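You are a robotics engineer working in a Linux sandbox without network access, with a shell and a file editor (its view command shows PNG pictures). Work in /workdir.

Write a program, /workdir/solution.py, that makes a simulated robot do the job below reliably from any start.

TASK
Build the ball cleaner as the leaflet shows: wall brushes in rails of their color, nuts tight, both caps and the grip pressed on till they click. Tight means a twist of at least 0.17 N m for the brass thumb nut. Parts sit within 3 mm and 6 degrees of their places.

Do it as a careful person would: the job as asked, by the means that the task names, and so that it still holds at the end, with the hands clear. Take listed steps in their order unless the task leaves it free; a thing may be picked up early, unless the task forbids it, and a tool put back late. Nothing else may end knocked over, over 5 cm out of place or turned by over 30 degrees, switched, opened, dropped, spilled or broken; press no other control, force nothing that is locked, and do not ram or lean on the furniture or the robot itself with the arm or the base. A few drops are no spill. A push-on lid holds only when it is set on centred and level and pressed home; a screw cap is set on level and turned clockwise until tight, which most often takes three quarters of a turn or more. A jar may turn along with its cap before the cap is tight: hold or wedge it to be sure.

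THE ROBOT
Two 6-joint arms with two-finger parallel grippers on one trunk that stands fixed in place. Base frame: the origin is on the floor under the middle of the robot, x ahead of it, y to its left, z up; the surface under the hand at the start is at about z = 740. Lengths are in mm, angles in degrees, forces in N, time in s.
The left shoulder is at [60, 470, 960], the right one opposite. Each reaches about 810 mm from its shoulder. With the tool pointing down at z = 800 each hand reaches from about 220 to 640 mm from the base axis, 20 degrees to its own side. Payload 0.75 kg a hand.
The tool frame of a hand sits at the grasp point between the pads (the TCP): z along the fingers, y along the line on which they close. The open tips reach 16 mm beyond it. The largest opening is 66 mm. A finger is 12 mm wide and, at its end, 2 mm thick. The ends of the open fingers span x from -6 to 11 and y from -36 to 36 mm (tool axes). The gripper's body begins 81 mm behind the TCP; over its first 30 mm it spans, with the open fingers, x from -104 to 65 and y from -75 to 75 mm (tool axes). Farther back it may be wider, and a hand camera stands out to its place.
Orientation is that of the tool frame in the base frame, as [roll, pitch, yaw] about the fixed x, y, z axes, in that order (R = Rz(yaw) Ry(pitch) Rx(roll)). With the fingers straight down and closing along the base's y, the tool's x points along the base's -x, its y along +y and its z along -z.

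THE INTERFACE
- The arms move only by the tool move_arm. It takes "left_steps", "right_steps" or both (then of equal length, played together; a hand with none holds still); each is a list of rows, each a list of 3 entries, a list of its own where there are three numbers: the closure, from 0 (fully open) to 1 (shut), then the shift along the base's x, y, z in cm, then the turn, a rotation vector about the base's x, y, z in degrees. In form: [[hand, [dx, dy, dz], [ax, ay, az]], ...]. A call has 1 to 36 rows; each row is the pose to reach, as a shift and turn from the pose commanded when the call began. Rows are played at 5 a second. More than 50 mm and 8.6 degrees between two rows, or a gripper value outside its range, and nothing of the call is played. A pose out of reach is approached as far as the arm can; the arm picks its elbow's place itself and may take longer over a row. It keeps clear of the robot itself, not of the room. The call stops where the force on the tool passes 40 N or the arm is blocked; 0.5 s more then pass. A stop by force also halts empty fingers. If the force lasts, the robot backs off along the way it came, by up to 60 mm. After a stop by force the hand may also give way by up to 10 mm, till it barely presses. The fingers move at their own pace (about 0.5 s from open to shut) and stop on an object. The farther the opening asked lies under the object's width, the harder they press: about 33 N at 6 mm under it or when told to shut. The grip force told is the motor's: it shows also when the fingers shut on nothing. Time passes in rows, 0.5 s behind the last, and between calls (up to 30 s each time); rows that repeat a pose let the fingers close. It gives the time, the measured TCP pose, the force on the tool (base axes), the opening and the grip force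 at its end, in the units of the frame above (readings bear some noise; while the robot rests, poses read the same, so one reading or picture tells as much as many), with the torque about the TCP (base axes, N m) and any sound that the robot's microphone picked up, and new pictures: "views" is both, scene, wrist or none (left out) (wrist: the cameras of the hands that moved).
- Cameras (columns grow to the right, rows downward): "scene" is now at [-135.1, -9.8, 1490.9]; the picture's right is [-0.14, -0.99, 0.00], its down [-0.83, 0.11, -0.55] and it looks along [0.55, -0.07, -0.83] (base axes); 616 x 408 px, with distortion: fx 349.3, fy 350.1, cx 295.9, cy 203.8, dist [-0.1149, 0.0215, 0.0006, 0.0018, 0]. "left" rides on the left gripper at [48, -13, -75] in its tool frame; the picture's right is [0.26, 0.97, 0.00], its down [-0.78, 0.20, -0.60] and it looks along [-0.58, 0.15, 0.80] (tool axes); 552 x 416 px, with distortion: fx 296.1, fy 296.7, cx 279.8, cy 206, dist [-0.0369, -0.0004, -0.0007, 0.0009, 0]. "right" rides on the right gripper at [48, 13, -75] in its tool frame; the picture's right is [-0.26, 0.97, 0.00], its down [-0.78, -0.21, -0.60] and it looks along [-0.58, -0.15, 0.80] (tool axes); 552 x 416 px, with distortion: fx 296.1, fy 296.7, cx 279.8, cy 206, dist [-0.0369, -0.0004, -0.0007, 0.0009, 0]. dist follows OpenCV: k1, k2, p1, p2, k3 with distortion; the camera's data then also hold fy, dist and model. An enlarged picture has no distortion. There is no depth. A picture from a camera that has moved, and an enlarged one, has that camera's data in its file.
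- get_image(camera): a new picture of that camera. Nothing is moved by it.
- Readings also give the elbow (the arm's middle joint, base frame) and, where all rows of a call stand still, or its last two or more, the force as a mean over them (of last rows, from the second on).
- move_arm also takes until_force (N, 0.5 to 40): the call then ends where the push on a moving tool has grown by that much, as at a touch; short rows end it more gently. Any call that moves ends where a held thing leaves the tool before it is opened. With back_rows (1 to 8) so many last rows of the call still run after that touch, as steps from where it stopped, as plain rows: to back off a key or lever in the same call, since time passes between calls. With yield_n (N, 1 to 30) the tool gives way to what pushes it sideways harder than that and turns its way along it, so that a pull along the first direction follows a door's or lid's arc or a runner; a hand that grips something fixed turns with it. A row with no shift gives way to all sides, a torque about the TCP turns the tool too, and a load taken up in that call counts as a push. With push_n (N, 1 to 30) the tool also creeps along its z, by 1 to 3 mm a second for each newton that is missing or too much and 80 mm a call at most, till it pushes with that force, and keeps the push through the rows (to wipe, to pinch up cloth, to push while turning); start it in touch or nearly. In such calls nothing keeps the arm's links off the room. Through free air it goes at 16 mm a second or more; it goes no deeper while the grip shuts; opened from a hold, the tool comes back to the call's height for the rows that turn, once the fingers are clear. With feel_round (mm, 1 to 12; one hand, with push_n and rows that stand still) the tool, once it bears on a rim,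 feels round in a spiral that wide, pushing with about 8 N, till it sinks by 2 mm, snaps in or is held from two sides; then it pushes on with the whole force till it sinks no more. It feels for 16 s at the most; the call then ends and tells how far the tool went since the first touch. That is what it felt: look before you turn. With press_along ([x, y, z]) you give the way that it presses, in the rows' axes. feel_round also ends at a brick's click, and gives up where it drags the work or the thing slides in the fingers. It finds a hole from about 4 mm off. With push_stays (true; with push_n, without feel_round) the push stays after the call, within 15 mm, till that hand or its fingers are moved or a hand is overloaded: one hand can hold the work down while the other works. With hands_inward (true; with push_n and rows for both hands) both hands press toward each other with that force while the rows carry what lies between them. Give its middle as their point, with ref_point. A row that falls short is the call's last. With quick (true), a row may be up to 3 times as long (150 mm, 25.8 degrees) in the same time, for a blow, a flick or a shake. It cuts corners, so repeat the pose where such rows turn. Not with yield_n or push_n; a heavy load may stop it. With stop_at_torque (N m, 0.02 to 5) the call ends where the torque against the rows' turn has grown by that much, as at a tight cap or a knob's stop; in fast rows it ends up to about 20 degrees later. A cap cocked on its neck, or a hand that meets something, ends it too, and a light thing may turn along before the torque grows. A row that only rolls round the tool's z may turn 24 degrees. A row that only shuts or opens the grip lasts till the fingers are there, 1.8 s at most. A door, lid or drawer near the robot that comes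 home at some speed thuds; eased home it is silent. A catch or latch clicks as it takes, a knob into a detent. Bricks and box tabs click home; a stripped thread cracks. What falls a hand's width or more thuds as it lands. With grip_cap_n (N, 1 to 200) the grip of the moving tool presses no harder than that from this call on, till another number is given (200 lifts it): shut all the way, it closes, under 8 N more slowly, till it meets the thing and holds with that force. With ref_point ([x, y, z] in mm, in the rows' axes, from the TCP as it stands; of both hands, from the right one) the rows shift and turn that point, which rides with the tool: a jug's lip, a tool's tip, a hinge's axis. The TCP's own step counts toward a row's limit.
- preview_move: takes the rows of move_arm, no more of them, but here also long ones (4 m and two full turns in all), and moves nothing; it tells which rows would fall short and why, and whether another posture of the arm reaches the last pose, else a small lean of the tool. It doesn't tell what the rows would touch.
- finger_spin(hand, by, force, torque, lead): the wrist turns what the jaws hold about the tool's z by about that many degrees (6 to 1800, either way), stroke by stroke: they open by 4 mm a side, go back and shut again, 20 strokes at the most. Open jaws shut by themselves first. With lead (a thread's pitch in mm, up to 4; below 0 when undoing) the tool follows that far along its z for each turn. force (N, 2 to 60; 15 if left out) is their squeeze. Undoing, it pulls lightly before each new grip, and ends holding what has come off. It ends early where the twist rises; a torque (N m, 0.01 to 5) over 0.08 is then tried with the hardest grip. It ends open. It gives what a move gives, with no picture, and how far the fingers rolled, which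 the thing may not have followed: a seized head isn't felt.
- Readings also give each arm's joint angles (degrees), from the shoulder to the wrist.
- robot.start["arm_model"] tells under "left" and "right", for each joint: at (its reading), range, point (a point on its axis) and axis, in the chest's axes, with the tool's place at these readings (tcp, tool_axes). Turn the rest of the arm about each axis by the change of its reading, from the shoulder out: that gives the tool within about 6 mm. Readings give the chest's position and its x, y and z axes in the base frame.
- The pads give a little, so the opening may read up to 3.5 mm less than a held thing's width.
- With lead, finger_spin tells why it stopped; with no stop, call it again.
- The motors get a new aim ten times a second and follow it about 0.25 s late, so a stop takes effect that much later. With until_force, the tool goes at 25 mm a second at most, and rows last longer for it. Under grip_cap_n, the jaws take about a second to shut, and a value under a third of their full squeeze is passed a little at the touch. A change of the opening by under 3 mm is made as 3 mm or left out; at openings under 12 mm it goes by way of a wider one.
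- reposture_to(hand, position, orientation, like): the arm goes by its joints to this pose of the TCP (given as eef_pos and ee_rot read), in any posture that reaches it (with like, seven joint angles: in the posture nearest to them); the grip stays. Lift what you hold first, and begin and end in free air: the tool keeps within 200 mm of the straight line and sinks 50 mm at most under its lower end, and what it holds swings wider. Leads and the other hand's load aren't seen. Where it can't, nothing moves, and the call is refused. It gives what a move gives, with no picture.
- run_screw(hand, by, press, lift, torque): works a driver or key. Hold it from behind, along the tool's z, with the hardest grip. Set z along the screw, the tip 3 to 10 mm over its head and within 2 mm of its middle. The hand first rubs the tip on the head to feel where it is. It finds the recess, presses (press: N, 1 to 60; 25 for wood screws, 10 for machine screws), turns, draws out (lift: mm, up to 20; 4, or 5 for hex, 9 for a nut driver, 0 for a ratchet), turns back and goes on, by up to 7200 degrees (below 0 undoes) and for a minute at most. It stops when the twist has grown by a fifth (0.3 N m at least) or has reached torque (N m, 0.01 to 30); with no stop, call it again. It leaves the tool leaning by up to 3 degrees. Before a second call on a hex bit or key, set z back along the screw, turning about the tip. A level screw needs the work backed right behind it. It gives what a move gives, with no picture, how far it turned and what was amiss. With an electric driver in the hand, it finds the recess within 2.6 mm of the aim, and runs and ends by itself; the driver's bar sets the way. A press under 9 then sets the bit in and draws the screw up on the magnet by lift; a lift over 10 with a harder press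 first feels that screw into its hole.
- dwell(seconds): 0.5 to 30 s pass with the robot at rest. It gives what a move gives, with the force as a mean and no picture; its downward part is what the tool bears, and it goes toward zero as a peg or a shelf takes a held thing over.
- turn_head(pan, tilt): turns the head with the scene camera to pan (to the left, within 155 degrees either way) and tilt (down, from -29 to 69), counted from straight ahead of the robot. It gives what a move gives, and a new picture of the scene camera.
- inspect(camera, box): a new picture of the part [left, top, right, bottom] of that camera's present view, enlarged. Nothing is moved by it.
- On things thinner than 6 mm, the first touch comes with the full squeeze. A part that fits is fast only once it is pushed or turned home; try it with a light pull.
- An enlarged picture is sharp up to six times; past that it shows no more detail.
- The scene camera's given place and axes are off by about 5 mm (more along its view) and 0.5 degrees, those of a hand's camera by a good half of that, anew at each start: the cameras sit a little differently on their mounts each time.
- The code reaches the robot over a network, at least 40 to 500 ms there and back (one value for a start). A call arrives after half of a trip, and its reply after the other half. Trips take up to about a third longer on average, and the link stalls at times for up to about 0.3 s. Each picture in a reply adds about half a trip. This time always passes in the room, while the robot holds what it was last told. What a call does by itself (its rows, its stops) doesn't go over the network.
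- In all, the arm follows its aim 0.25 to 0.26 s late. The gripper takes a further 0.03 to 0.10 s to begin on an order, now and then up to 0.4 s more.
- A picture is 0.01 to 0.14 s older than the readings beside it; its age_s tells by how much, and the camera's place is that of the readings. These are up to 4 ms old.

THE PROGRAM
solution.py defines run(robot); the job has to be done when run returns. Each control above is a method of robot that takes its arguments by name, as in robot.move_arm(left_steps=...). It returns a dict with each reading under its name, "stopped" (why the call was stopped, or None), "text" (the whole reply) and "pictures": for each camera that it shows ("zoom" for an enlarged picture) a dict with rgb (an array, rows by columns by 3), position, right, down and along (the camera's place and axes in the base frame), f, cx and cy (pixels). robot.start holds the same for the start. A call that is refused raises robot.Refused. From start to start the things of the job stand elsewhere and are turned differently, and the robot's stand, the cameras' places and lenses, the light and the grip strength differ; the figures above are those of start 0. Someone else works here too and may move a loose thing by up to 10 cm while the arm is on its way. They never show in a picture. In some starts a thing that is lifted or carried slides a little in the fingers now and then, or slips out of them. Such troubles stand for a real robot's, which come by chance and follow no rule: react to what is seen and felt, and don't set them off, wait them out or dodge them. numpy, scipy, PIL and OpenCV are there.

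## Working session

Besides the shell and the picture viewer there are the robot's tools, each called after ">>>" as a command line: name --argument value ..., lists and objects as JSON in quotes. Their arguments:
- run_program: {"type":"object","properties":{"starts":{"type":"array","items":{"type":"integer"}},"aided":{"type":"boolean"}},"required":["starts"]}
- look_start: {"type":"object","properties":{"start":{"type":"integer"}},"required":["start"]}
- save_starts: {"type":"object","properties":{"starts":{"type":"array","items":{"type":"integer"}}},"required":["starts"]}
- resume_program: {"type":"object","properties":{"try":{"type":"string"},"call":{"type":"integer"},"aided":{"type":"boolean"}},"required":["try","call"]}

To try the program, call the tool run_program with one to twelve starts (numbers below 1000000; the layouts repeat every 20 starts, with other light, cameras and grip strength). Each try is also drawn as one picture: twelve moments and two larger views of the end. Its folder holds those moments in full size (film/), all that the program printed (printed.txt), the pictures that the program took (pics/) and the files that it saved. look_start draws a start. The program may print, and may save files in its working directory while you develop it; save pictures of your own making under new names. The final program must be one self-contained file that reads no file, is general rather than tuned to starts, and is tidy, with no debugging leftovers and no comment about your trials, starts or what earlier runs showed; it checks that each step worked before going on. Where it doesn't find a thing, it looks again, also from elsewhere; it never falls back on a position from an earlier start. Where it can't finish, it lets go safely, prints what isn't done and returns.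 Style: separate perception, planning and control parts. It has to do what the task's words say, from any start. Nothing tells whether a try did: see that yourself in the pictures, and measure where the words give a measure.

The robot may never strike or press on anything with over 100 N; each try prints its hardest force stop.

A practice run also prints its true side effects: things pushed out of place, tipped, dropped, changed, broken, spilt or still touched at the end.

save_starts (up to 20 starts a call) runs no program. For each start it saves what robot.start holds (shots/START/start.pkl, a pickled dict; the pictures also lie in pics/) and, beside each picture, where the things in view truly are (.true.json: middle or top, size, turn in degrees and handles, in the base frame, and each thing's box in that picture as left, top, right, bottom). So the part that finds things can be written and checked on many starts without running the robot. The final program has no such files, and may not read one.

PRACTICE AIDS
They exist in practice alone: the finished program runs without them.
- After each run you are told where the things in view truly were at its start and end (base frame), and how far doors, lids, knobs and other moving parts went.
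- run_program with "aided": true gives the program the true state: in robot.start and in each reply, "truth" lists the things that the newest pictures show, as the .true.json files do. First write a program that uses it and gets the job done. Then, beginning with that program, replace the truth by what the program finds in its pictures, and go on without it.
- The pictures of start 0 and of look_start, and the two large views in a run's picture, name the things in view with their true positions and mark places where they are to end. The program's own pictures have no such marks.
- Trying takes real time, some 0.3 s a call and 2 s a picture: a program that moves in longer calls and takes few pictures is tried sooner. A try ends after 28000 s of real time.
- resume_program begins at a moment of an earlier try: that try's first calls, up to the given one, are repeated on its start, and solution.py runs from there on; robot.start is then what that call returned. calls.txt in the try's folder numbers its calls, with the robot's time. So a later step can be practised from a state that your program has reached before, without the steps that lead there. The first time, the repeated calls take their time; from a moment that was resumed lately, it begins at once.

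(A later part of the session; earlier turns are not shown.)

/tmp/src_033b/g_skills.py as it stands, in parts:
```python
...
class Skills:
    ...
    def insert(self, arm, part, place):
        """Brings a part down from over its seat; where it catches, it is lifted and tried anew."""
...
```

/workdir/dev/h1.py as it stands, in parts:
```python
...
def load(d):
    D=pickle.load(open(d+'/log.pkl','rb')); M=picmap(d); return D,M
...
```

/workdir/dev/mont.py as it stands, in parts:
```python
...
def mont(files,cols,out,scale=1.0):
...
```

>>> run_program --starts '[200,201,202,203,204,205,206,207,208,209,210,211]'

```text
start 200: the program ran to its end; ended at 972 s after 627 calls; force stops 0; side effects: none; picture: runs/033_start200/film.png
truly, at the start (base frame, mm): ball cleaner tub middle [515.0, 11.0, 791.0], turned -94.0 degrees; round floor brush middle [605.0, 362.0, 761.0], turned -90.0 degrees; red wall brush middle [460.0, 185.0, 779.0], turned -90.0 degrees; red wall brush middle [600.0, 185.0, 779.0], turned -90.0 degrees; blue wall brush middle [530.0, 185.0, 779.0], turned -90.0 degrees; blue wall brush middle [670.0, 185.0, 779.0], turned -90.0 degrees; paddle rotor middle [473.0, 291.0, 793.0], turned -30.0 degrees; seal ring middle [615.0, 362.0, 763.0], turned -90.0 degrees; teal bushing middle [472.0, 405.0, 758.0], turned -90.0 degrees; ball cleaner lid middle [615.0, -342.0, 769.0], turned -90.0 degrees; crank arm middle [465.0, -275.0, 767.0], turned -90.0 degrees; brass thumb nut middle [675.0, -155.0, 757.0], turned -90.0 degrees; brass thumb nut middle [610.0, -155.0, 757.0], turned -90.0 degrees; brass thumb nut middle [545.0, -155.0, 757.0], turned -90.0 degrees; green port cap middle [472.0, -168.0, 755.0], turned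 -90.0 degrees; black shaft cap middle [530.0, -218.0, 757.0], turned -90.0 degrees
truly, at the end (base frame, mm): ball cleaner tub middle [295.0, -35.0, 791.0], turned -87.0 degrees; paddle rotor middle [282.0, -36.0, 824.0], turned -88.0 degrees; seal ring middle [304.0, -34.0, 820.0], turned -87.0 degrees; teal bushing middle [292.0, -35.0, 833.0], turned -105.0 degrees; ball cleaner lid middle [303.0, -34.0, 831.0], turned -87.0 degrees; crank arm middle [293.0, -66.0, 865.0], turned -88.0 degrees; brass thumb nut middle [381.0, -30.0, 837.0], turned -134.0 degrees; brass thumb nut middle [267.0, -119.0, 837.0], turned -56.0 degrees; brass thumb nut middle [259.0, 46.0, 837.0], turned -113.0 degrees; green port cap middle [247.0, -36.0, 839.0], turned -69.0 degrees; black shaft cap middle [292.0, -36.0, 868.0], turned -48.0 degrees; red crank grip middle [295.0, -99.0, 877.0], turned -49.0 degrees; cleaner brush board middle [570.0, 300.0, 752.0], turned -90.0 degrees; cleaner lid board middle [567.0, -281.0, 752.0], turned -90.0 degrees
The ball cleaner is built.

start 201: the program ran to its end; ended at 1079 s after 596 calls; force stops 0; side effects: none; picture: runs/033_start201/film.png
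truly, at the start (base frame, mm): ball cleaner tub middle [493.0, 20.0, 791.0], turned -96.0 degrees; round floor brush middle [605.0, 362.0, 761.0], turned -90.0 degrees; red wall brush middle [460.0, 185.0, 779.0], turned -90.0 degrees; red wall brush middle [600.0, 185.0, 779.0], turned -90.0 degrees; blue wall brush middle [530.0, 185.0, 779.0], turned -90.0 degrees; blue wall brush middle [670.0, 185.0, 779.0], turned -90.0 degrees; paddle rotor middle [473.0, 291.0, 793.0], turned -30.0 degrees; seal ring middle [615.0, 362.0, 763.0], turned -90.0 degrees; teal bushing middle [472.0, 405.0, 758.0], turned -90.0 degrees; ball cleaner lid middle [615.0, -342.0, 769.0], turned -90.0 degrees; crank arm middle [465.0, -275.0, 767.0], turned -90.0 degrees; brass thumb nut middle [675.0, -155.0, 757.0], turned -90.0 degrees; brass thumb nut middle [610.0, -155.0, 757.0], turned -90.0 degrees; brass thumb nut middle [545.0, -155.0, 757.0], turned -90.0 degrees; green port cap middle [472.0, -168.0, 755.0], turned -90.0 degrees; black shaft cap middle [530.0, -218.0, 757.0], turned -90.0 degrees
truly, at the end (base frame, mm): ball cleaner tub middle [299.0, -34.0, 791.0], turned -86.0 degrees; paddle rotor middle [287.0, -35.0, 824.0], turned -88.0 degrees; seal ring middle [308.0, -34.0, 820.0], turned -86.0 degrees; teal bushing middle [297.0, -34.0, 833.0], turned -104.0 degrees; ball cleaner lid middle [307.0, -33.0, 831.0], turned -86.0 degrees; crank arm middle [298.0, -65.0, 865.0], turned -88.0 degrees; brass thumb nut middle [385.0, -28.0, 837.0], turned -50.0 degrees; brass thumb nut middle [272.0, -118.0, 837.0], turned -130.0 degrees; brass thumb nut middle [261.0, 47.0, 837.0], turned -15.0 degrees; green port cap middle [251.0, -36.0, 840.0], turned -66.0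 degrees; black shaft cap middle [297.0, -35.0, 868.0], turned -48.0 degrees; red crank grip middle [300.0, -98.0, 877.0], turned -48.0 degrees; cleaner brush board middle [569.0, 302.0, 752.0], turned -90.0 degrees; cleaner lid board middle [565.0, -281.0, 752.0], turned -90.0 degrees
The ball cleaner is built.

start 202: the program ran to its end; ended at 990 s after 659 calls; force stops 0; side effects: none; picture: runs/033_start202/film.png
truly, at the start (base frame, mm): ball cleaner tub middle [500.0, -2.0, 791.0], turned -90.0 degrees; round floor brush middle [589.0, 373.0, 761.0], turned -89.0 degrees; red wall brush middle [448.0, 192.0, 779.0], turned -89.0 degrees; red wall brush middle [588.0, 196.0, 779.0], turned -89.0 degrees; blue wall brush middle [518.0, 194.0, 779.0], turned -89.0 degrees; blue wall brush middle [658.0, 198.0, 779.0], turned -89.0 degrees; paddle rotor middle [459.0, 299.0, 793.0], turned -29.0 degrees; seal ring middle [599.0, 373.0, 763.0], turned -89.0 degrees; teal bushing middle [455.0, 412.0, 758.0], turned -89.0 degrees; ball cleaner lid middle [615.0, -342.0, 769.0], turned -90.0 degrees; crank arm middle [465.0, -275.0, 767.0], turned -90.0 degrees; brass thumb nut middle [675.0, -155.0, 757.0], turned -90.0 degrees; brass thumb nut middle [610.0, -155.0, 757.0], turned -90.0 degrees; brass thumb nut middle [545.0, -155.0, 757.0], turned -90.0 degrees; green port cap middle [472.0, -168.0, 755.0], turned -90.0 degrees; black shaft cap middle [530.0, -218.0, 757.0], turned -90.0 degrees
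truly, at the end (base frame, mm): ball cleaner tub middle [288.0, -30.0, 791.0], turned -84.0 degrees; paddle rotor middle [277.0, -32.0, 824.0], turned -85.0 degrees; seal ring middle [297.0, -29.0, 820.0], turned -84.0 degrees; teal bushing middle [287.0, -30.0, 833.0], turned -101.0 degrees; ball cleaner lid middle [297.0, -29.0, 831.0], turned -84.0 degrees; crank arm middle [290.0, -61.0, 865.0], turned -85.0 degrees; brass thumb nut middle [374.0, -21.0, 837.0], turned -151.0 degrees; brass thumb nut middle [265.0, -116.0, 837.0], turned -131.0 degrees; brass thumb nut middle [247.0, 49.0, 837.0], turned -96.0 degrees; green port cap middle [241.0, -34.0, 840.0], turned -65.0 degrees; black shaft cap middle [287.0, -32.0, 868.0], turned -44.0 degrees; red crank grip middle [293.0, -95.0, 877.0], turned -48.0 degrees; cleaner brush board middle [553.0, 311.0, 752.0], turned -89.0 degrees; cleaner lid board middle [567.0, -281.0, 752.0], turned -90.0 degrees
Trouble: a move was stopped: out of reach.
The ball cleaner is built.

start 203: the program ran to its end; ended at 1113 s after 704 calls; force stops 0; side effects: none; picture: runs/033_start203/film.png
truly, at the start (base frame, mm): ball cleaner tub middle [478.0, 12.0, 791.0], turned -92.0 degrees; round floor brush middle [602.0, 363.0, 761.0], turned -90.0 degrees; red wall brush middle [458.0, 186.0, 779.0], turned -90.0 degrees; red wall brush middle [598.0, 186.0, 779.0], turned -90.0 degrees; blue wall brush middle [528.0, 186.0, 779.0], turned -90.0 degrees; blue wall brush middle [668.0, 186.0, 779.0], turned -90.0 degrees; paddle rotor middle [471.0, 292.0, 793.0], turned -30.0 degrees; seal ring middle [613.0, 363.0, 763.0], turned -90.0 degrees; teal bushing middle [469.0, 406.0,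 758.0], turned -90.0 degrees; ball cleaner lid middle [615.0, -342.0, 769.0], turned -90.0 degrees; crank arm middle [465.0, -275.0, 767.0], turned -90.0 degrees; brass thumb nut middle [675.0, -155.0, 757.0], turned -90.0 degrees; brass thumb nut middle [610.0, -155.0, 757.0], turned -90.0 degrees; brass thumb nut middle [545.0, -155.0, 757.0], turned -90.0 degrees; green port cap middle [472.0, -168.0, 755.0], turned -90.0 degrees; black shaft cap middle [530.0, -218.0, 757.0], turned -90.0 degrees
truly, at the end (base frame, mm): ball cleaner tub middle [292.0, -43.0, 791.0], turned -91.0 degrees; paddle rotor middle [280.0, -45.0, 824.0], turned -91.0 degrees; seal ring middle [301.0, -44.0, 820.0], turned -91.0 degrees; teal bushing middle [291.0, -45.0, 833.0], turned -127.0 degrees; ball cleaner lid middle [301.0, -44.0, 831.0], turned -91.0 degrees; crank arm middle [290.0, -77.0, 864.0], turned -91.0 degrees; brass thumb nut middle [378.0, -45.0, 837.0], turned -55.0 degrees; brass thumb nut middle [259.0, -125.0, 837.0], turned -61.0 degrees; brass thumb nut middle [262.0, 40.0, 837.0], turned 26.0 degrees; green port cap middle [245.0, -43.0, 840.0], turned -71.0 degrees; black shaft cap middle [291.0, -47.0, 869.0], turned -49.0 degrees; red crank grip middle [290.0, -110.0, 876.0], turned -57.0 degrees; cleaner brush board middle [566.0, 301.0, 752.0], turned -90.0 degrees; cleaner lid board middle [569.0, -280.0, 752.0], turned -90.0 degrees
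Trouble: a move was stopped: out of reach.
The ball cleaner is built.

start 204: the program ran to its end; ended at 972 s after 621 calls; force stops 0; side effects: none; picture: runs/033_start204/film.png
truly, at the start (base frame, mm): ball cleaner tub middle [488.0, -1.0, 791.0], turned -93.0 degrees; round floor brush middle [598.0, 347.0, 761.0], turned -91.0 degrees; red wall brush middle [451.0, 172.0, 779.0], turned -91.0 degrees; red wall brush middle [591.0, 170.0, 779.0], turned -91.0 degrees; blue wall brush middle [521.0, 171.0, 779.0], turned -91.0 degrees; blue wall brush middle [661.0, 169.0, 779.0], turned -91.0 degrees; paddle rotor middle [465.0, 278.0, 793.0], turned -31.0 degrees; seal ring middle [608.0, 347.0, 763.0], turned -91.0 degrees; teal bushing middle [466.0, 392.0, 758.0], turned -91.0 degrees; ball cleaner lid middle [615.0, -342.0, 769.0], turned -90.0 degrees; crank arm middle [465.0, -275.0, 767.0], turned -90.0 degrees; brass thumb nut middle [675.0, -155.0, 757.0], turned -90.0 degrees; brass thumb nut middle [610.0, -155.0, 757.0], turned -90.0 degrees; brass thumb nut middle [545.0, -155.0, 757.0], turned -90.0 degrees; green port cap middle [472.0, -168.0, 755.0], turned -90.0 degrees; black shaft cap middle [530.0, -218.0, 757.0], turned -90.0 degrees
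truly, at the end (base frame, mm): ball cleaner tub middle [298.0, -38.0, 791.0], turned -83.0 degrees; paddle rotor middle [286.0, -41.0, 824.0], turned -84.0 degrees; seal ring middle [306.0, -38.0, 820.0], turned -83.0 degrees; teal bushing middle [296.0, -39.0, 833.0], turned -119.0 degrees; ball cleaner lid middle [306.0, -37.0, 831.0], turned -84.0 degrees; crank arm middle [300.0, -70.0, 864.0], turned -84.0 degrees; brass thumb nut middle [383.0, -28.0, 837.0], turned -151.0 degrees; brass thumb nut middle [276.0, -124.0, 837.0], turned -112.0 degrees; brass thumb nut middle [256.0, 40.0, 837.0], turned -107.0 degrees; green port cap middle [250.0, -43.0, 839.0], turned -63.0 degrees; black shaft cap middle [296.0, -41.0, 868.0], turned -45.0 degrees; red crank grip middle [304.0, -104.0, 877.0], turned -51.0 degrees; cleaner lid board middle [565.0, -283.0, 752.0], turned -90.0 degrees; cleaner brush board middle [559.0, 287.0, 752.0], turned -91.0 degrees
The ball cleaner is built.

start 205: the program ran to its end; ended at 1102 s after 722 calls; force stops 0; side effects: none; picture: runs/033_start205/film.png
truly, at the start (base frame, mm): ball cleaner tub middle [509.0, -1.0, 791.0], turned -93.0 degrees; round floor brush middle [605.0, 362.0, 761.0], turned -90.0 degrees; red wall brush middle [460.0, 185.0, 779.0], turned -90.0 degrees; red wall brush middle [600.0, 185.0, 779.0], turned -90.0 degrees; blue wall brush middle [530.0, 185.0, 779.0], turned -90.0 degrees; blue wall brush middle [670.0, 185.0, 779.0], turned -90.0 degrees; paddle rotor middle [473.0, 291.0, 793.0], turned -30.0 degrees; seal ring middle [615.0, 362.0, 763.0], turned -90.0 degrees; teal bushing middle [472.0, 405.0, 758.0], turned -90.0 degrees; ball cleaner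 lid middle [615.0, -342.0, 769.0], turned -90.0 degrees; crank arm middle [465.0, -275.0, 767.0], turned -90.0 degrees; brass thumb nut middle [675.0, -155.0, 757.0], turned -90.0 degrees; brass thumb nut middle [610.0, -155.0, 757.0], turned -90.0 degrees; brass thumb nut middle [545.0, -155.0, 757.0], turned -90.0 degrees; green port cap middle [472.0, -168.0, 755.0], turned -90.0 degrees; black shaft cap middle [530.0, -218.0, 757.0], turned -90.0 degrees
truly, at the end (base frame, mm): ball cleaner tub middle [298.0, -39.0, 791.0], turned -85.0 degrees; paddle rotor middle [286.0, -41.0, 824.0], turned -85.0 degrees; seal ring middle [305.0, -39.0, 820.0], turned -85.0 degrees; teal bushing middle [296.0, -40.0, 833.0], turned -115.0 degrees; ball cleaner lid middle [306.0, -38.0, 831.0], turned -85.0 degrees; crank arm middle [298.0, -71.0, 865.0], turned -85.0 degrees; brass thumb nut middle [383.0, -31.0, 837.0], turned -13.0 degrees; brass thumb nut middle [273.0, -125.0, 837.0], turned -115.0 degrees; brass thumb nut middle [258.0, 40.0, 837.0], turned -109.0 degrees; green port cap middle [250.0, -43.0, 839.0], turned -64.0 degrees; black shaft cap middle [296.0, -41.0, 868.0], turned -52.0 degrees; red crank grip middle [301.0, -104.0, 878.0], turned -48.0 degrees; cleaner brush board middle [569.0, 299.0, 752.0], turned -90.0 degrees; cleaner lid board middle [569.0, -281.0, 752.0], turned -90.0 degrees
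Trouble: the bushing does not go in.
The ball cleaner is built.

start 206: the program ran to its end; ended at 976 s after 642 calls; force stops 0; side effects: none; picture: runs/033_start206/film.png
truly, at the start (base frame, mm): ball cleaner tub middle [519.0, 9.0, 791.0], turned -90.0 degrees; round floor brush middle [605.0, 362.0, 761.0], turned -90.0 degrees; red wall brush middle [460.0, 185.0, 779.0], turned -90.0 degrees; red wall brush middle [600.0, 185.0, 779.0], turned -90.0 degrees; blue wall brush middle [530.0, 185.0, 779.0], turned -90.0 degrees; blue wall brush middle [670.0, 185.0, 779.0], turned -90.0 degrees; paddle rotor middle [473.0, 291.0, 793.0], turned -30.0 degrees; seal ring middle [615.0, 362.0, 763.0], turned -90.0 degrees; teal bushing middle [472.0, 405.0, 758.0], turned -90.0 degrees; ball cleaner lid middle [615.0, -342.0, 769.0], turned -90.0 degrees; crank arm middle [465.0, -275.0, 767.0], turned -90.0 degrees; brass thumb nut middle [675.0, -155.0, 757.0], turned -90.0 degrees; brass thumb nut middle [610.0, -155.0, 757.0], turned -90.0 degrees; brass thumb nut middle [545.0, -155.0, 757.0], turned -90.0 degrees; green port cap middle [472.0, -168.0, 755.0], turned -90.0 degrees; black shaft cap middle [530.0, -218.0, 757.0], turned -90.0 degrees
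truly, at the end (base frame, mm): ball cleaner tub middle [289.0, -34.0, 791.0], turned -87.0 degrees; paddle rotor middle [277.0, -36.0, 824.0], turned -87.0 degrees; seal ring middle [298.0, -34.0, 820.0], turned -87.0 degrees; teal bushing middle [288.0, -35.0, 833.0], turned -103.0 degrees; ball cleaner lid middle [298.0, -34.0, 831.0], turned -87.0 degrees; crank arm middle [290.0, -66.0, 865.0], turned -87.0 degrees; brass thumb nut middle [375.0, -29.0, 837.0], turned -170.0 degrees; brass thumb nut middle [262.0, -119.0, 837.0], turned -139.0 degrees; brass thumb nut middle [252.0, 46.0, 837.0], turned -98.0 degrees; green port cap middle [242.0, -37.0, 839.0], turned -67.0 degrees; black shaft cap middle [288.0, -36.0, 868.0], turned -45.0 degrees; red crank grip middle [292.0, -99.0, 877.0], turned -49.0 degrees; cleaner brush board middle [568.0, 301.0, 752.0], turned -90.0 degrees; cleaner lid board middle [568.0, -281.0, 752.0], turned -90.0 degrees
The ball cleaner is built.

start 207: the program ran to its end; ended at 1169 s after 625 calls; force stops 0; side effects: none; picture: runs/033_start207/film.png
truly, at the start (base frame, mm): ball cleaner tub middle [519.0, 3.0, 791.0], turned -82.0 degrees; round floor brush middle [605.0, 362.0, 761.0], turned -90.0 degrees; red wall brush middle [460.0, 185.0, 779.0], turned -90.0 degrees; red wall brush middle [600.0, 185.0, 779.0], turned -90.0 degrees; blue wall brush middle [530.0, 185.0, 779.0], turned -90.0 degrees; blue wall brush middle [670.0, 185.0, 779.0], turned -90.0 degrees; paddle rotor middle [473.0, 291.0, 793.0], turned -30.0 degrees; seal ring middle [615.0, 362.0, 763.0], turned -90.0 degrees; teal bushing middle [472.0, 405.0, 758.0], turned -90.0 degrees; ball cleaner lid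 middle [615.0, -342.0, 769.0], turned -90.0 degrees; crank arm middle [465.0, -275.0, 767.0], turned -90.0 degrees; brass thumb nut middle [675.0, -155.0, 757.0], turned -90.0 degrees; brass thumb nut middle [610.0, -155.0, 757.0], turned -90.0 degrees; brass thumb nut middle [545.0, -155.0, 757.0], turned -90.0 degrees; green port cap middle [472.0, -168.0, 755.0], turned -90.0 degrees; black shaft cap middle [530.0, -218.0, 757.0], turned -90.0 degrees
truly, at the end (base frame, mm): ball cleaner tub middle [294.0, -35.0, 791.0], turned -81.0 degrees; paddle rotor middle [282.0, -37.0, 824.0], turned -81.0 degrees; seal ring middle [303.0, -34.0, 820.0], turned -81.0 degrees; teal bushing middle [293.0, -35.0, 833.0], turned 84.0 degrees; ball cleaner lid middle [303.0, -33.0, 831.0], turned -81.0 degrees; crank arm middle [297.0, -66.0, 865.0], turned -81.0 degrees; brass thumb nut middle [379.0, -22.0, 837.0], turned -14.0 degrees; brass thumb nut middle [275.0, -122.0, 837.0], turned -148.0 degrees; brass thumb nut middle [250.0, 42.0, 837.0], turned -93.0 degrees; green port cap middle [247.0, -41.0, 839.0], turned -62.0 degrees; black shaft cap middle [293.0, -37.0, 868.0], turned -41.0 degrees; red crank grip middle [303.0, -99.0, 877.0], turned -40.0 degrees; cleaner brush board middle [569.0, 301.0, 752.0], turned -90.0 degrees; cleaner lid board middle [567.0, -282.0, 752.0], turned -90.0 degrees
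The ball cleaner is built.

start 208: the program ran to its end; ended at 977 s after 652 calls; force stops 0; side effects: none; picture: runs/033_start208/film.png
truly, at the start (base frame, mm): ball cleaner tub middle [530.0, 9.0, 791.0], turned -89.0 degrees; round floor brush middle [605.0, 362.0, 761.0], turned -90.0 degrees; red wall brush middle [460.0, 185.0, 779.0], turned -90.0 degrees; red wall brush middle [600.0, 185.0, 779.0], turned -90.0 degrees; blue wall brush middle [530.0, 185.0, 779.0], turned -90.0 degrees; blue wall brush middle [670.0, 185.0, 779.0], turned -90.0 degrees; paddle rotor middle [473.0, 291.0, 793.0], turned -30.0 degrees; seal ring middle [615.0, 362.0, 763.0], turned -90.0 degrees; teal bushing middle [472.0, 405.0, 758.0], turned -90.0 degrees; ball cleaner lid middle [615.0, -342.0, 769.0], turned -90.0 degrees; crank arm middle [465.0, -274.0, 767.0], turned -90.0 degrees; brass thumb nut middle [675.0, -155.0, 757.0], turned -90.0 degrees; brass thumb nut middle [610.0, -155.0, 757.0], turned -90.0 degrees; brass thumb nut middle [545.0, -155.0, 757.0], turned -90.0 degrees; green port cap middle [472.0, -168.0, 755.0], turned -90.0 degrees; black shaft cap middle [530.0, -218.0, 757.0], turned -90.0 degrees
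truly, at the end (base frame, mm): ball cleaner tub middle [302.0, -44.0, 791.0], turned -90.0 degrees; paddle rotor middle [290.0, -45.0, 824.0], turned -88.0 degrees; seal ring middle [311.0, -44.0, 820.0], turned -90.0 degrees; teal bushing middle [300.0, -45.0, 833.0], turned -123.0 degrees; ball cleaner lid middle [310.0, -44.0, 831.0], turned -90.0 degrees; crank arm middle [301.0, -76.0, 864.0], turned -88.0 degrees; brass thumb nut middle [388.0, -44.0, 837.0], turned -58.0 degrees; brass thumb nut middle [270.0, -127.0, 837.0], turned -55.0 degrees; brass thumb nut middle [269.0, 39.0, 837.0], turned -100.0 degrees; green port cap middle [254.0, -44.0, 839.0], turned -70.0 degrees; black shaft cap middle [300.0, -47.0, 868.0], turned -50.0 degrees; red crank grip middle [303.0, -110.0, 877.0], turned -28.0 degrees; cleaner brush board middle [568.0, 301.0, 752.0], turned -90.0 degrees; cleaner lid board middle [566.0, -282.0, 752.0], turned -90.0 degrees
The ball cleaner is built.

start 209: the program ran to its end; ended at 1198 s after 607 calls; force stops 0; side effects: none; picture: runs/033_start209/film.png
truly, at the start (base frame, mm): ball cleaner tub middle [479.0, 21.0, 791.0], turned -90.0 degrees; round floor brush middle [605.0, 362.0, 761.0], turned -90.0 degrees; red wall brush middle [460.0, 185.0, 779.0], turned -90.0 degrees; red wall brush middle [600.0, 185.0, 779.0], turned -90.0 degrees; blue wall brush middle [530.0, 185.0, 779.0], turned -90.0 degrees; blue wall brush middle [670.0, 185.0, 779.0], turned -90.0 degrees; paddle rotor middle [473.0, 291.0, 793.0], turned -30.0 degrees; seal ring middle [615.0, 362.0, 763.0], turned -90.0 degrees; teal bushing middle [472.0, 405.0, 758.0], turned -90.0 degrees; ball cleaner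 lid middle [615.0, -342.0, 769.0], turned -90.0 degrees; crank arm middle [465.0, -275.0, 767.0], turned -90.0 degrees; brass thumb nut middle [675.0, -155.0, 757.0], turned -90.0 degrees; brass thumb nut middle [610.0, -155.0, 757.0], turned -90.0 degrees; brass thumb nut middle [545.0, -155.0, 757.0], turned -90.0 degrees; green port cap middle [472.0, -168.0, 755.0], turned -90.0 degrees; black shaft cap middle [530.0, -218.0, 757.0], turned -90.0 degrees
truly, at the end (base frame, mm): ball cleaner tub middle [287.0, -33.0, 791.0], turned -82.0 degrees; paddle rotor middle [275.0, -35.0, 824.0], turned -83.0 degrees; seal ring middle [295.0, -31.0, 820.0], turned -82.0 degrees; teal bushing middle [286.0, -33.0, 833.0], turned -116.0 degrees; ball cleaner lid middle [295.0, -31.0, 831.0], turned -83.0 degrees; crank arm middle [290.0, -65.0, 864.0], turned -83.0 degrees; brass thumb nut middle [372.0, -21.0, 837.0], turned -153.0 degrees; brass thumb nut middle [266.0, -119.0, 837.0], turned -148.0 degrees; brass thumb nut middle [244.0, 45.0, 837.0], turned -162.0 degrees; green port cap middle [240.0, -38.0, 839.0], turned -88.0 degrees; black shaft cap middle [286.0, -35.0, 868.0], turned -45.0 degrees; red crank grip middle [294.0, -98.0, 877.0], turned -38.0 degrees; cleaner brush board middle [568.0, 300.0, 752.0], turned -90.0 degrees; cleaner lid board middle [566.0, -282.0, 752.0], turned -90.0 degrees
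The ball cleaner is built.

start 210: the program ran to its end; ended at 1009 s after 686 calls; force stops 0; side effects: none; picture: runs/033_start210/film.png
truly, at the start (base frame, mm): ball cleaner tub middle [543.0, 2.0, 791.0], turned -87.0 degrees; round floor brush middle [597.0, 347.0, 761.0], turned -92.0 degrees; red wall brush middle [447.0, 175.0, 779.0], turned -92.0 degrees; red wall brush middle [587.0, 171.0, 779.0], turned -92.0 degrees; blue wall brush middle [517.0, 173.0, 779.0], turned -92.0 degrees; blue wall brush middle [657.0, 169.0, 779.0], turned -92.0 degrees; paddle rotor middle [463.0, 280.0, 793.0], turned -32.0 degrees; seal ring middle [608.0, 347.0, 763.0], turned -92.0 degrees; teal bushing middle [466.0, 394.0, 758.0], turned -92.0 degrees; ball cleaner lid middle [615.0, -342.0, 769.0], turned -90.0 degrees; crank arm middle [465.0, -274.0, 767.0], turned -90.0 degrees; brass thumb nut middle [675.0, -155.0, 757.0], turned -90.0 degrees; brass thumb nut middle [610.0, -155.0, 757.0], turned -90.0 degrees; brass thumb nut middle [545.0, -155.0, 757.0], turned -90.0 degrees; green port cap middle [472.0, -168.0, 755.0], turned -90.0 degrees; black shaft cap middle [530.0, -218.0, 757.0], turned -90.0 degrees
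truly, at the end (base frame, mm): ball cleaner tub middle [300.0, -44.0, 791.0], turned -82.0 degrees; paddle rotor middle [288.0, -47.0, 824.0], turned -81.0 degrees; seal ring middle [308.0, -43.0, 820.0], turned -82.0 degrees; teal bushing middle [298.0, -46.0, 833.0], turned -110.0 degrees; ball cleaner lid middle [308.0, -43.0, 831.0], turned -82.0 degrees; crank arm middle [303.0, -77.0, 864.0], turned -82.0 degrees; brass thumb nut middle [385.0, -31.0, 837.0], turned -137.0 degrees; brass thumb nut middle [280.0, -131.0, 837.0], turned -70.0 degrees; brass thumb nut middle [256.0, 33.0, 837.0], turned -94.0 degrees; green port cap middle [252.0, -51.0, 839.0], turned -61.0 degrees; black shaft cap middle [299.0, -48.0, 868.0], turned -46.0 degrees; red crank grip middle [308.0, -110.0, 876.0], turned -61.0 degrees; cleaner brush board middle [559.0, 288.0, 752.0], turned -92.0 degrees; cleaner lid board middle [568.0, -281.0, 752.0], turned -90.0 degrees
Trouble: the grip does not go in.
The ball cleaner is built.

start 211: the program ran to its end; ended at 1074 s after 646 calls; force stops 0; side effects: none; picture: runs/033_start211/film.png
truly, at the start (base frame, mm): ball cleaner tub middle [531.0, -4.0, 791.0], turned -91.0 degrees; round floor brush middle [589.0, 373.0, 761.0], turned -89.0 degrees; red wall brush middle [448.0, 193.0, 779.0], turned -89.0 degrees; red wall brush middle [588.0, 196.0, 779.0], turned -89.0 degrees; blue wall brush middle [518.0, 195.0, 779.0], turned -89.0 degrees; blue wall brush middle [658.0, 198.0, 779.0], turned -89.0 degrees; paddle rotor middle [459.0, 300.0, 793.0], turned -29.0 degrees; seal ring middle [600.0, 373.0, 763.0], turned -89.0 degrees; teal bushing middle [456.0, 413.0, 758.0], turned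 -89.0 degrees; ball cleaner lid middle [615.0, -342.0, 769.0], turned -90.0 degrees; crank arm middle [465.0, -275.0, 767.0], turned -90.0 degrees; brass thumb nut middle [675.0, -155.0, 757.0], turned -90.0 degrees; brass thumb nut middle [610.0, -155.0, 757.0], turned -90.0 degrees; brass thumb nut middle [545.0, -155.0, 757.0], turned -90.0 degrees; green port cap middle [472.0, -168.0, 755.0], turned -90.0 degrees; black shaft cap middle [530.0, -218.0, 757.0], turned -90.0 degrees
truly, at the end (base frame, mm): ball cleaner tub middle [287.0, -38.0, 791.0], turned -87.0 degrees; paddle rotor middle [275.0, -40.0, 824.0], turned -88.0 degrees; seal ring middle [295.0, -38.0, 820.0], turned -87.0 degrees; teal bushing middle [286.0, -39.0, 833.0], turned -76.0 degrees; ball cleaner lid middle [296.0, -38.0, 831.0], turned -87.0 degrees; crank arm middle [287.0, -71.0, 864.0], turned -88.0 degrees; brass thumb nut middle [373.0, -34.0, 837.0], turned -68.0 degrees; brass thumb nut middle [259.0, -123.0, 837.0], turned -38.0 degrees; brass thumb nut middle [251.0, 42.0, 837.0], turned -130.0 degrees; green port cap middle [239.0, -40.0, 839.0], turned -67.0 degrees; black shaft cap middle [286.0, -41.0, 868.0], turned -49.0 degrees; red crank grip middle [288.0, -104.0, 877.0], turned -26.0 degrees; cleaner brush board middle [552.0, 311.0, 752.0], turned -89.0 degrees; cleaner lid board middle [566.0, -282.0, 752.0], turned -90.0 degrees
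The ball cleaner is built.
```

```bash
cd /workdir; ls runs/033_start200; ls runs/033_start200/film; head -5 runs/033_start200/calls.txt; cat runs/033_start200/printed.txt; ls runs/033_start200/pics | wc -l; cat dev/mont.py; cat runs/033_start200/pics/$(ls runs/033_start200/pics | grep json | sed -n 30p)
```

```text
calls.txt
film
film.png
pics
printed.txt
solution.py
00_0s.png
01_61s.png
02_87s.png
03_128s.png
04_167s.png
05_241s.png
06_302s.png
07_419s.png
08_521s.png
09_714s.png
10_837s.png
11_972s.png
1 4.5 s move_arm
2 5.6 s turn_head
3 10.2 s inspect
4 10.8 s inspect
5 11.1 s inspect
The ball cleaner is built.
328
import sys,cv2,numpy as np
def mont(files,cols,out,scale=1.0):
    ims=[cv2.imread(f) if isinstance(f,str) else f for f in files]
    h=max(i.shape[0] for i in ims); w=max(i.shape[1] for i in ims)
    rows=(len(ims)+cols-1)//cols
    M=np.zeros((rows*h,cols*w,3),np.uint8)
    for k,i in enumerate(ims):
        y,x=(k//cols)*h,(k%cols)*w
        M[y:y+i.shape[0],x:x+i.shape[1]]=i
        if isinstance(files[k],str): cv2.putText(M,files[k].split('/')[-1][:-4],(x+3,y+14),0,0.45,(255,0,255),1)
    if scale!=1: M=cv2.resize(M,None,fx=scale,fy=scale,interpolation=cv2.INTER_CUBIC if scale>1 else cv2.INTER_AREA)
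    cv2.imwrite(out,M)
if __name__=='__main__':
    mont(sys.argv[4:],int(sys.argv[2]),sys.argv[1],float(sys.argv[3]))
{"position": [293.8, -13.4, 912.6], "right": [0.8829, -0.455, -0.1165], "down": [-0.0732, -0.3782, 0.9228], "along": [-0.4639, -0.8062, -0.3672], "f": 296.1, "cx": 279.8, "cy": 206.0, "fy": 296.7, "dist": [-0.0369, -0.0004, -0.0007, 0.0009, 0], "model": "radial", "age_s": 0.039}
```

View /workdir/runs/033_start205/film.png

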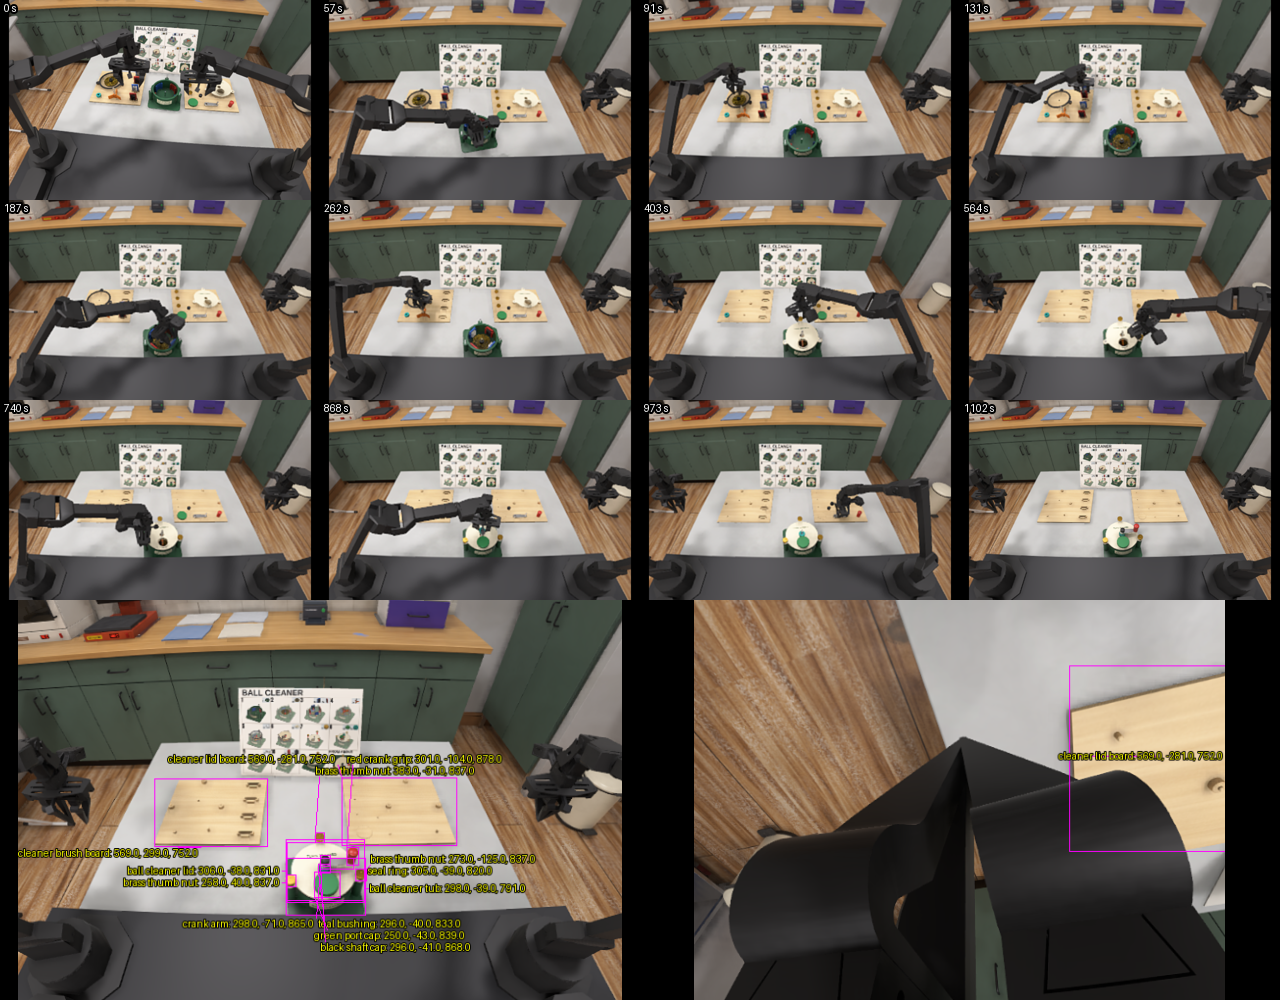

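```bash
cd /workdir; python3 - <<'EOF'
import glob,json,sys,numpy as np
sys.path.insert(0,'dev'); from mont import mont
import cv2
out=[]
for d in sorted(glob.glob('runs/033_*')):
    fs=sorted(glob.glob(d+'/pics/*.png'))
    # last left-hand picture over the tub before the first zoom of the ring in the hand
    zs=[f for f in fs if 'zoom' in f and int(f.split('/')[-1][:3])>100]
    best=None
    for f in fs:
        n=int(f.split('/')[-1][:3])
        if 'left' in f and n>60:
            j=json.load(open(f[:-4]+'.json')); p=np.array(j['position'])
            if np.hypot(p[0]-295,p[1]+35)<130 and p[2]<1010: best=f
            elif best and p[0]>430 and p[1]>230 and int(best.split('/')[-1][:3])>112:
                im=cv2.imread(best); hsv=cv2.cvtColor(im,cv2.COLOR_BGR2HSV)
                if ((hsv[...,0]>8)&(hsv[...,0]<19)&(hsv[...,1]>150)&(hsv[...,2]>120)).mean()>0.012: break
    im=cv2.imread(best); cv2.putText(im,d[-3:]+' '+best.split('/')[-1][:3],(5,22),0,0.8,(255,0,255),2); out.append(im)
mont(out,4,'/tmp/in033.png',0.85)
EOF
```

```text
(no output)
```

View /tmp/in033.png

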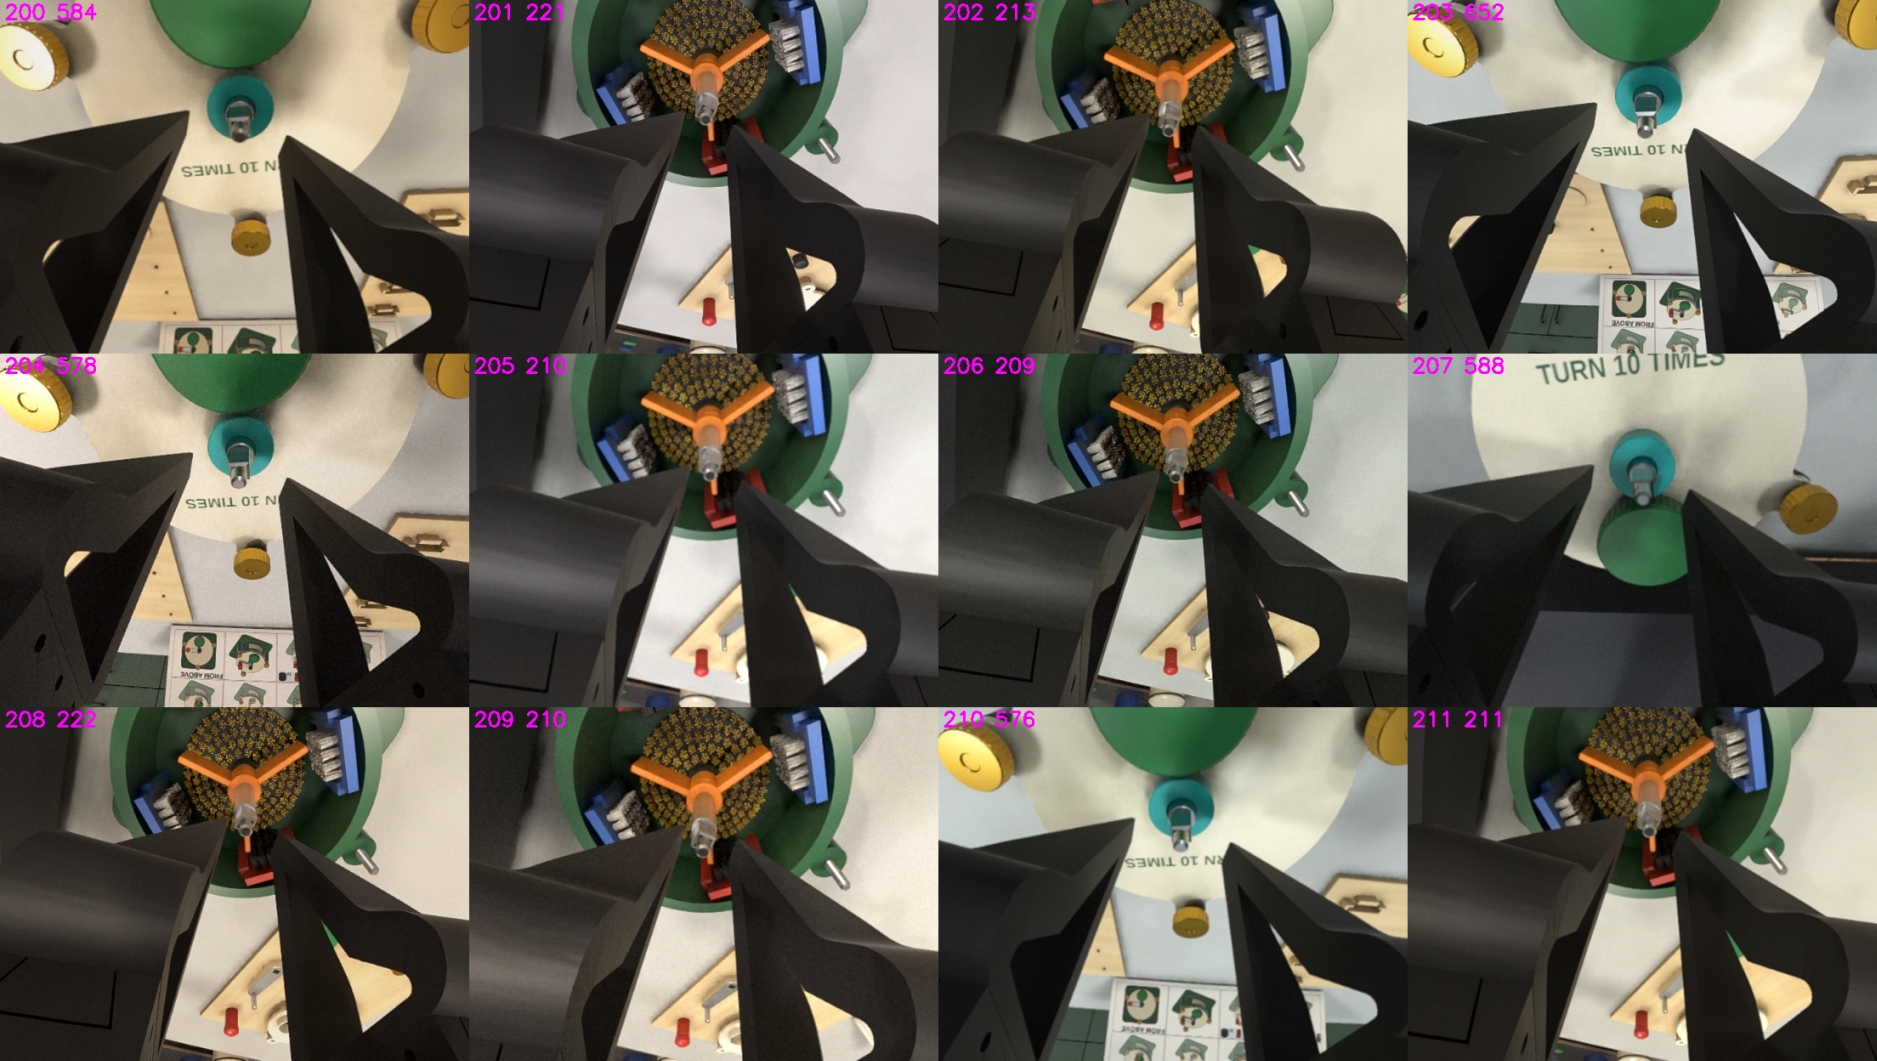

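```bash
cd /workdir; cat > dev/inside.py <<'EOF'
"""python3 dev/inside.py RUN: the tub from the left hand at the rotor's release, for all starts"""
import glob,json,sys,numpy as np,cv2
sys.path.insert(0,'dev'); from mont import mont
out=[]
for d in sorted(glob.glob(f'runs/{sys.argv[1]}_*')):
    if sys.argv[2:] and d[-3:] not in sys.argv[2:]: continue
    fs=sorted(glob.glob(d+'/pics/*.png'),key=lambda f:int(f.split('/')[-1].split('_')[0])); num=lambda f:int(f.split('/')[-1].split('_')[0])
    def over(f):
        p=np.array(json.load(open(f[:-4]+'.json'))['position']); return np.hypot(p[0]-295,p[1]+35)<150 and p[2]<1040
    def orange(f):
        hsv=cv2.cvtColor(cv2.imread(f),cv2.COLOR_BGR2HSV)[:200]; return ((hsv[...,0]>6)&(hsv[...,0]<18)&(hsv[...,1]>150)&(hsv[...,2]>90)).mean()
    best=None
    for f in fs:
        if 'left' in f or 'right' in f:
            if over(f) and num(f)>100 and orange(f)>0.012: best=f
            elif best and not over(f): break
    z=[f for f in fs if 'zoom' in f and num(f)>num(best)][1]
    for f in (best,z):
        im=cv2.resize(cv2.imread(f),(552,400)); cv2.putText(im,d[-3:]+' '+str(num(f)),(5,22),0,0.8,(255,0,255),2); out.append(im)
mont(out,6,'/tmp/inside.png',0.6)
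EOF
python3 dev/inside.py 033
```

```text
(no output)
```

View /tmp/inside.png

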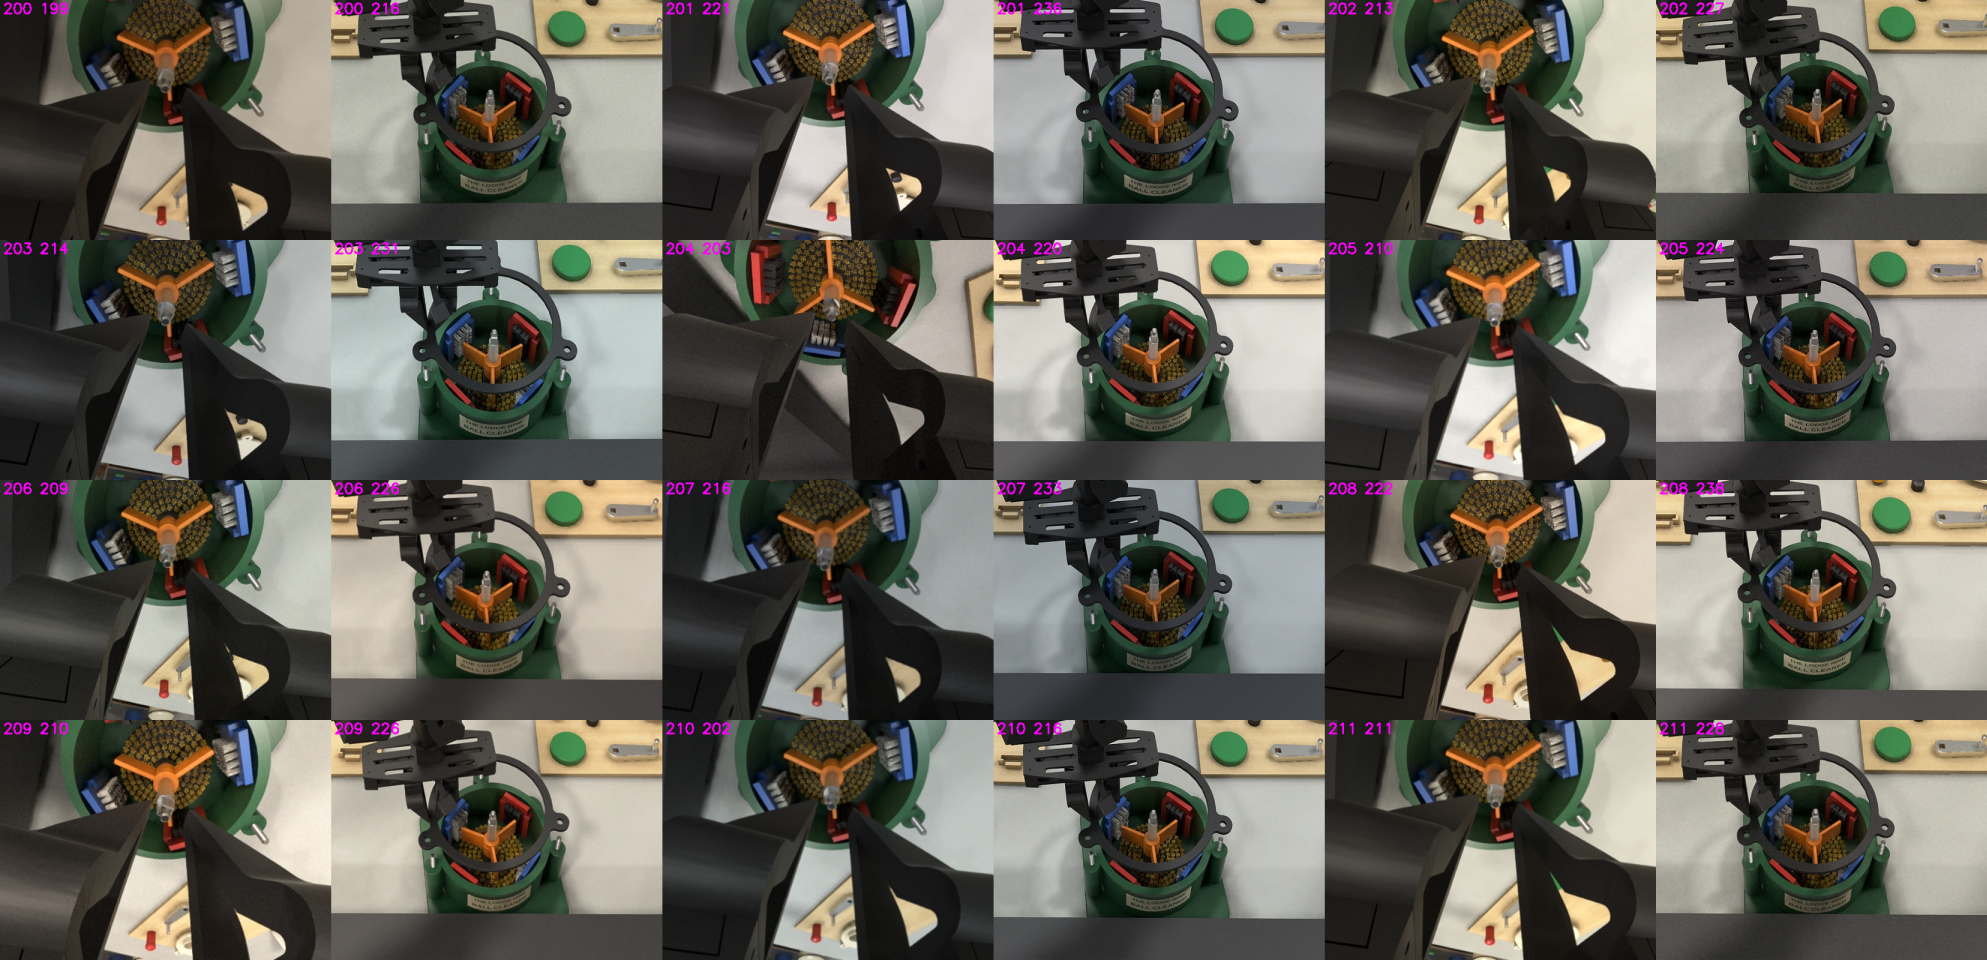

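```bash
cd /workdir; for s in 205 210 202 203; do echo == $s; grep -n turn_head runs/033_start$s/calls.txt | tr '\n' ' '; echo; done; ls runs/033_start205/pics | grep png | awk -F_ '$1>560' | tr '\n' ' ' | sed 's/.png//g'; echo; ls runs/033_start210/pics | grep png | awk -F_ '$1>590' | tr '\n' ' ' | sed 's/.png//g'
```

```text
== 205
2:2 5.3 s turn_head 581:581 923.8 s turn_head 
== 210
2:2 5.1 s turn_head 615:615 924.1 s turn_head 
== 202
2:2 5.4 s turn_head 229:229 332.1 s turn_head 
== 203
2:2 5.5 s turn_head 230:230 357.5 s turn_head 
564_left 569_left 571_left 573_left 588_left 589_zoom 597_left 598_zoom 605_left 606_zoom 614_left 615_zoom 623_left 624_zoom 633_scene 634_zoom 635_zoom 636_zoom 638_left 640_left 655_left 656_zoom 664_left 666_right 669_right 675_right 677_right 679_right 687_right 689_right 692_right 696_right 698_right 700_right 710_right 711_zoom 721_right 722_zoom 730_right 732_right 734_right 745_right 747_right 751_right 756_right 758_right 761_right 767_right 769_right 771_right 777_zoom 
597_right 599_right 601_right 605_right 607_right 609_right 619_right 620_zoom 627_right 628_zoom 637_right 638_zoom 647_right 648_zoom 655_right 656_zoom 666_scene 667_zoom 668_zoom 669_zoom 671_right 673_right 681_right 683_right 685_right 696_right 698_right 700_right 707_right 710_right 712_right 717_right 719_right 721_right 727_right 729_right 732_right 738_zoom 
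```

```bash
cd /workdir; p=runs/033_start205/pics; q=runs/033_start210/pics; python3 dev/mont.py /tmp/t.png 5 0.62 $p/571_left.png $p/573_left.png $p/589_zoom.png $p/606_zoom.png $p/624_zoom.png $p/634_zoom.png $p/638_left.png $p/655_left.png $p/656_zoom.png $p/664_left.png $q/607_right.png $q/609_right.png $q/620_zoom.png $q/638_zoom.png $q/656_zoom.png $q/667_zoom.png $q/671_right.png $q/673_right.png $q/681_right.png $q/685_right.png
```

```text
(no output)
```

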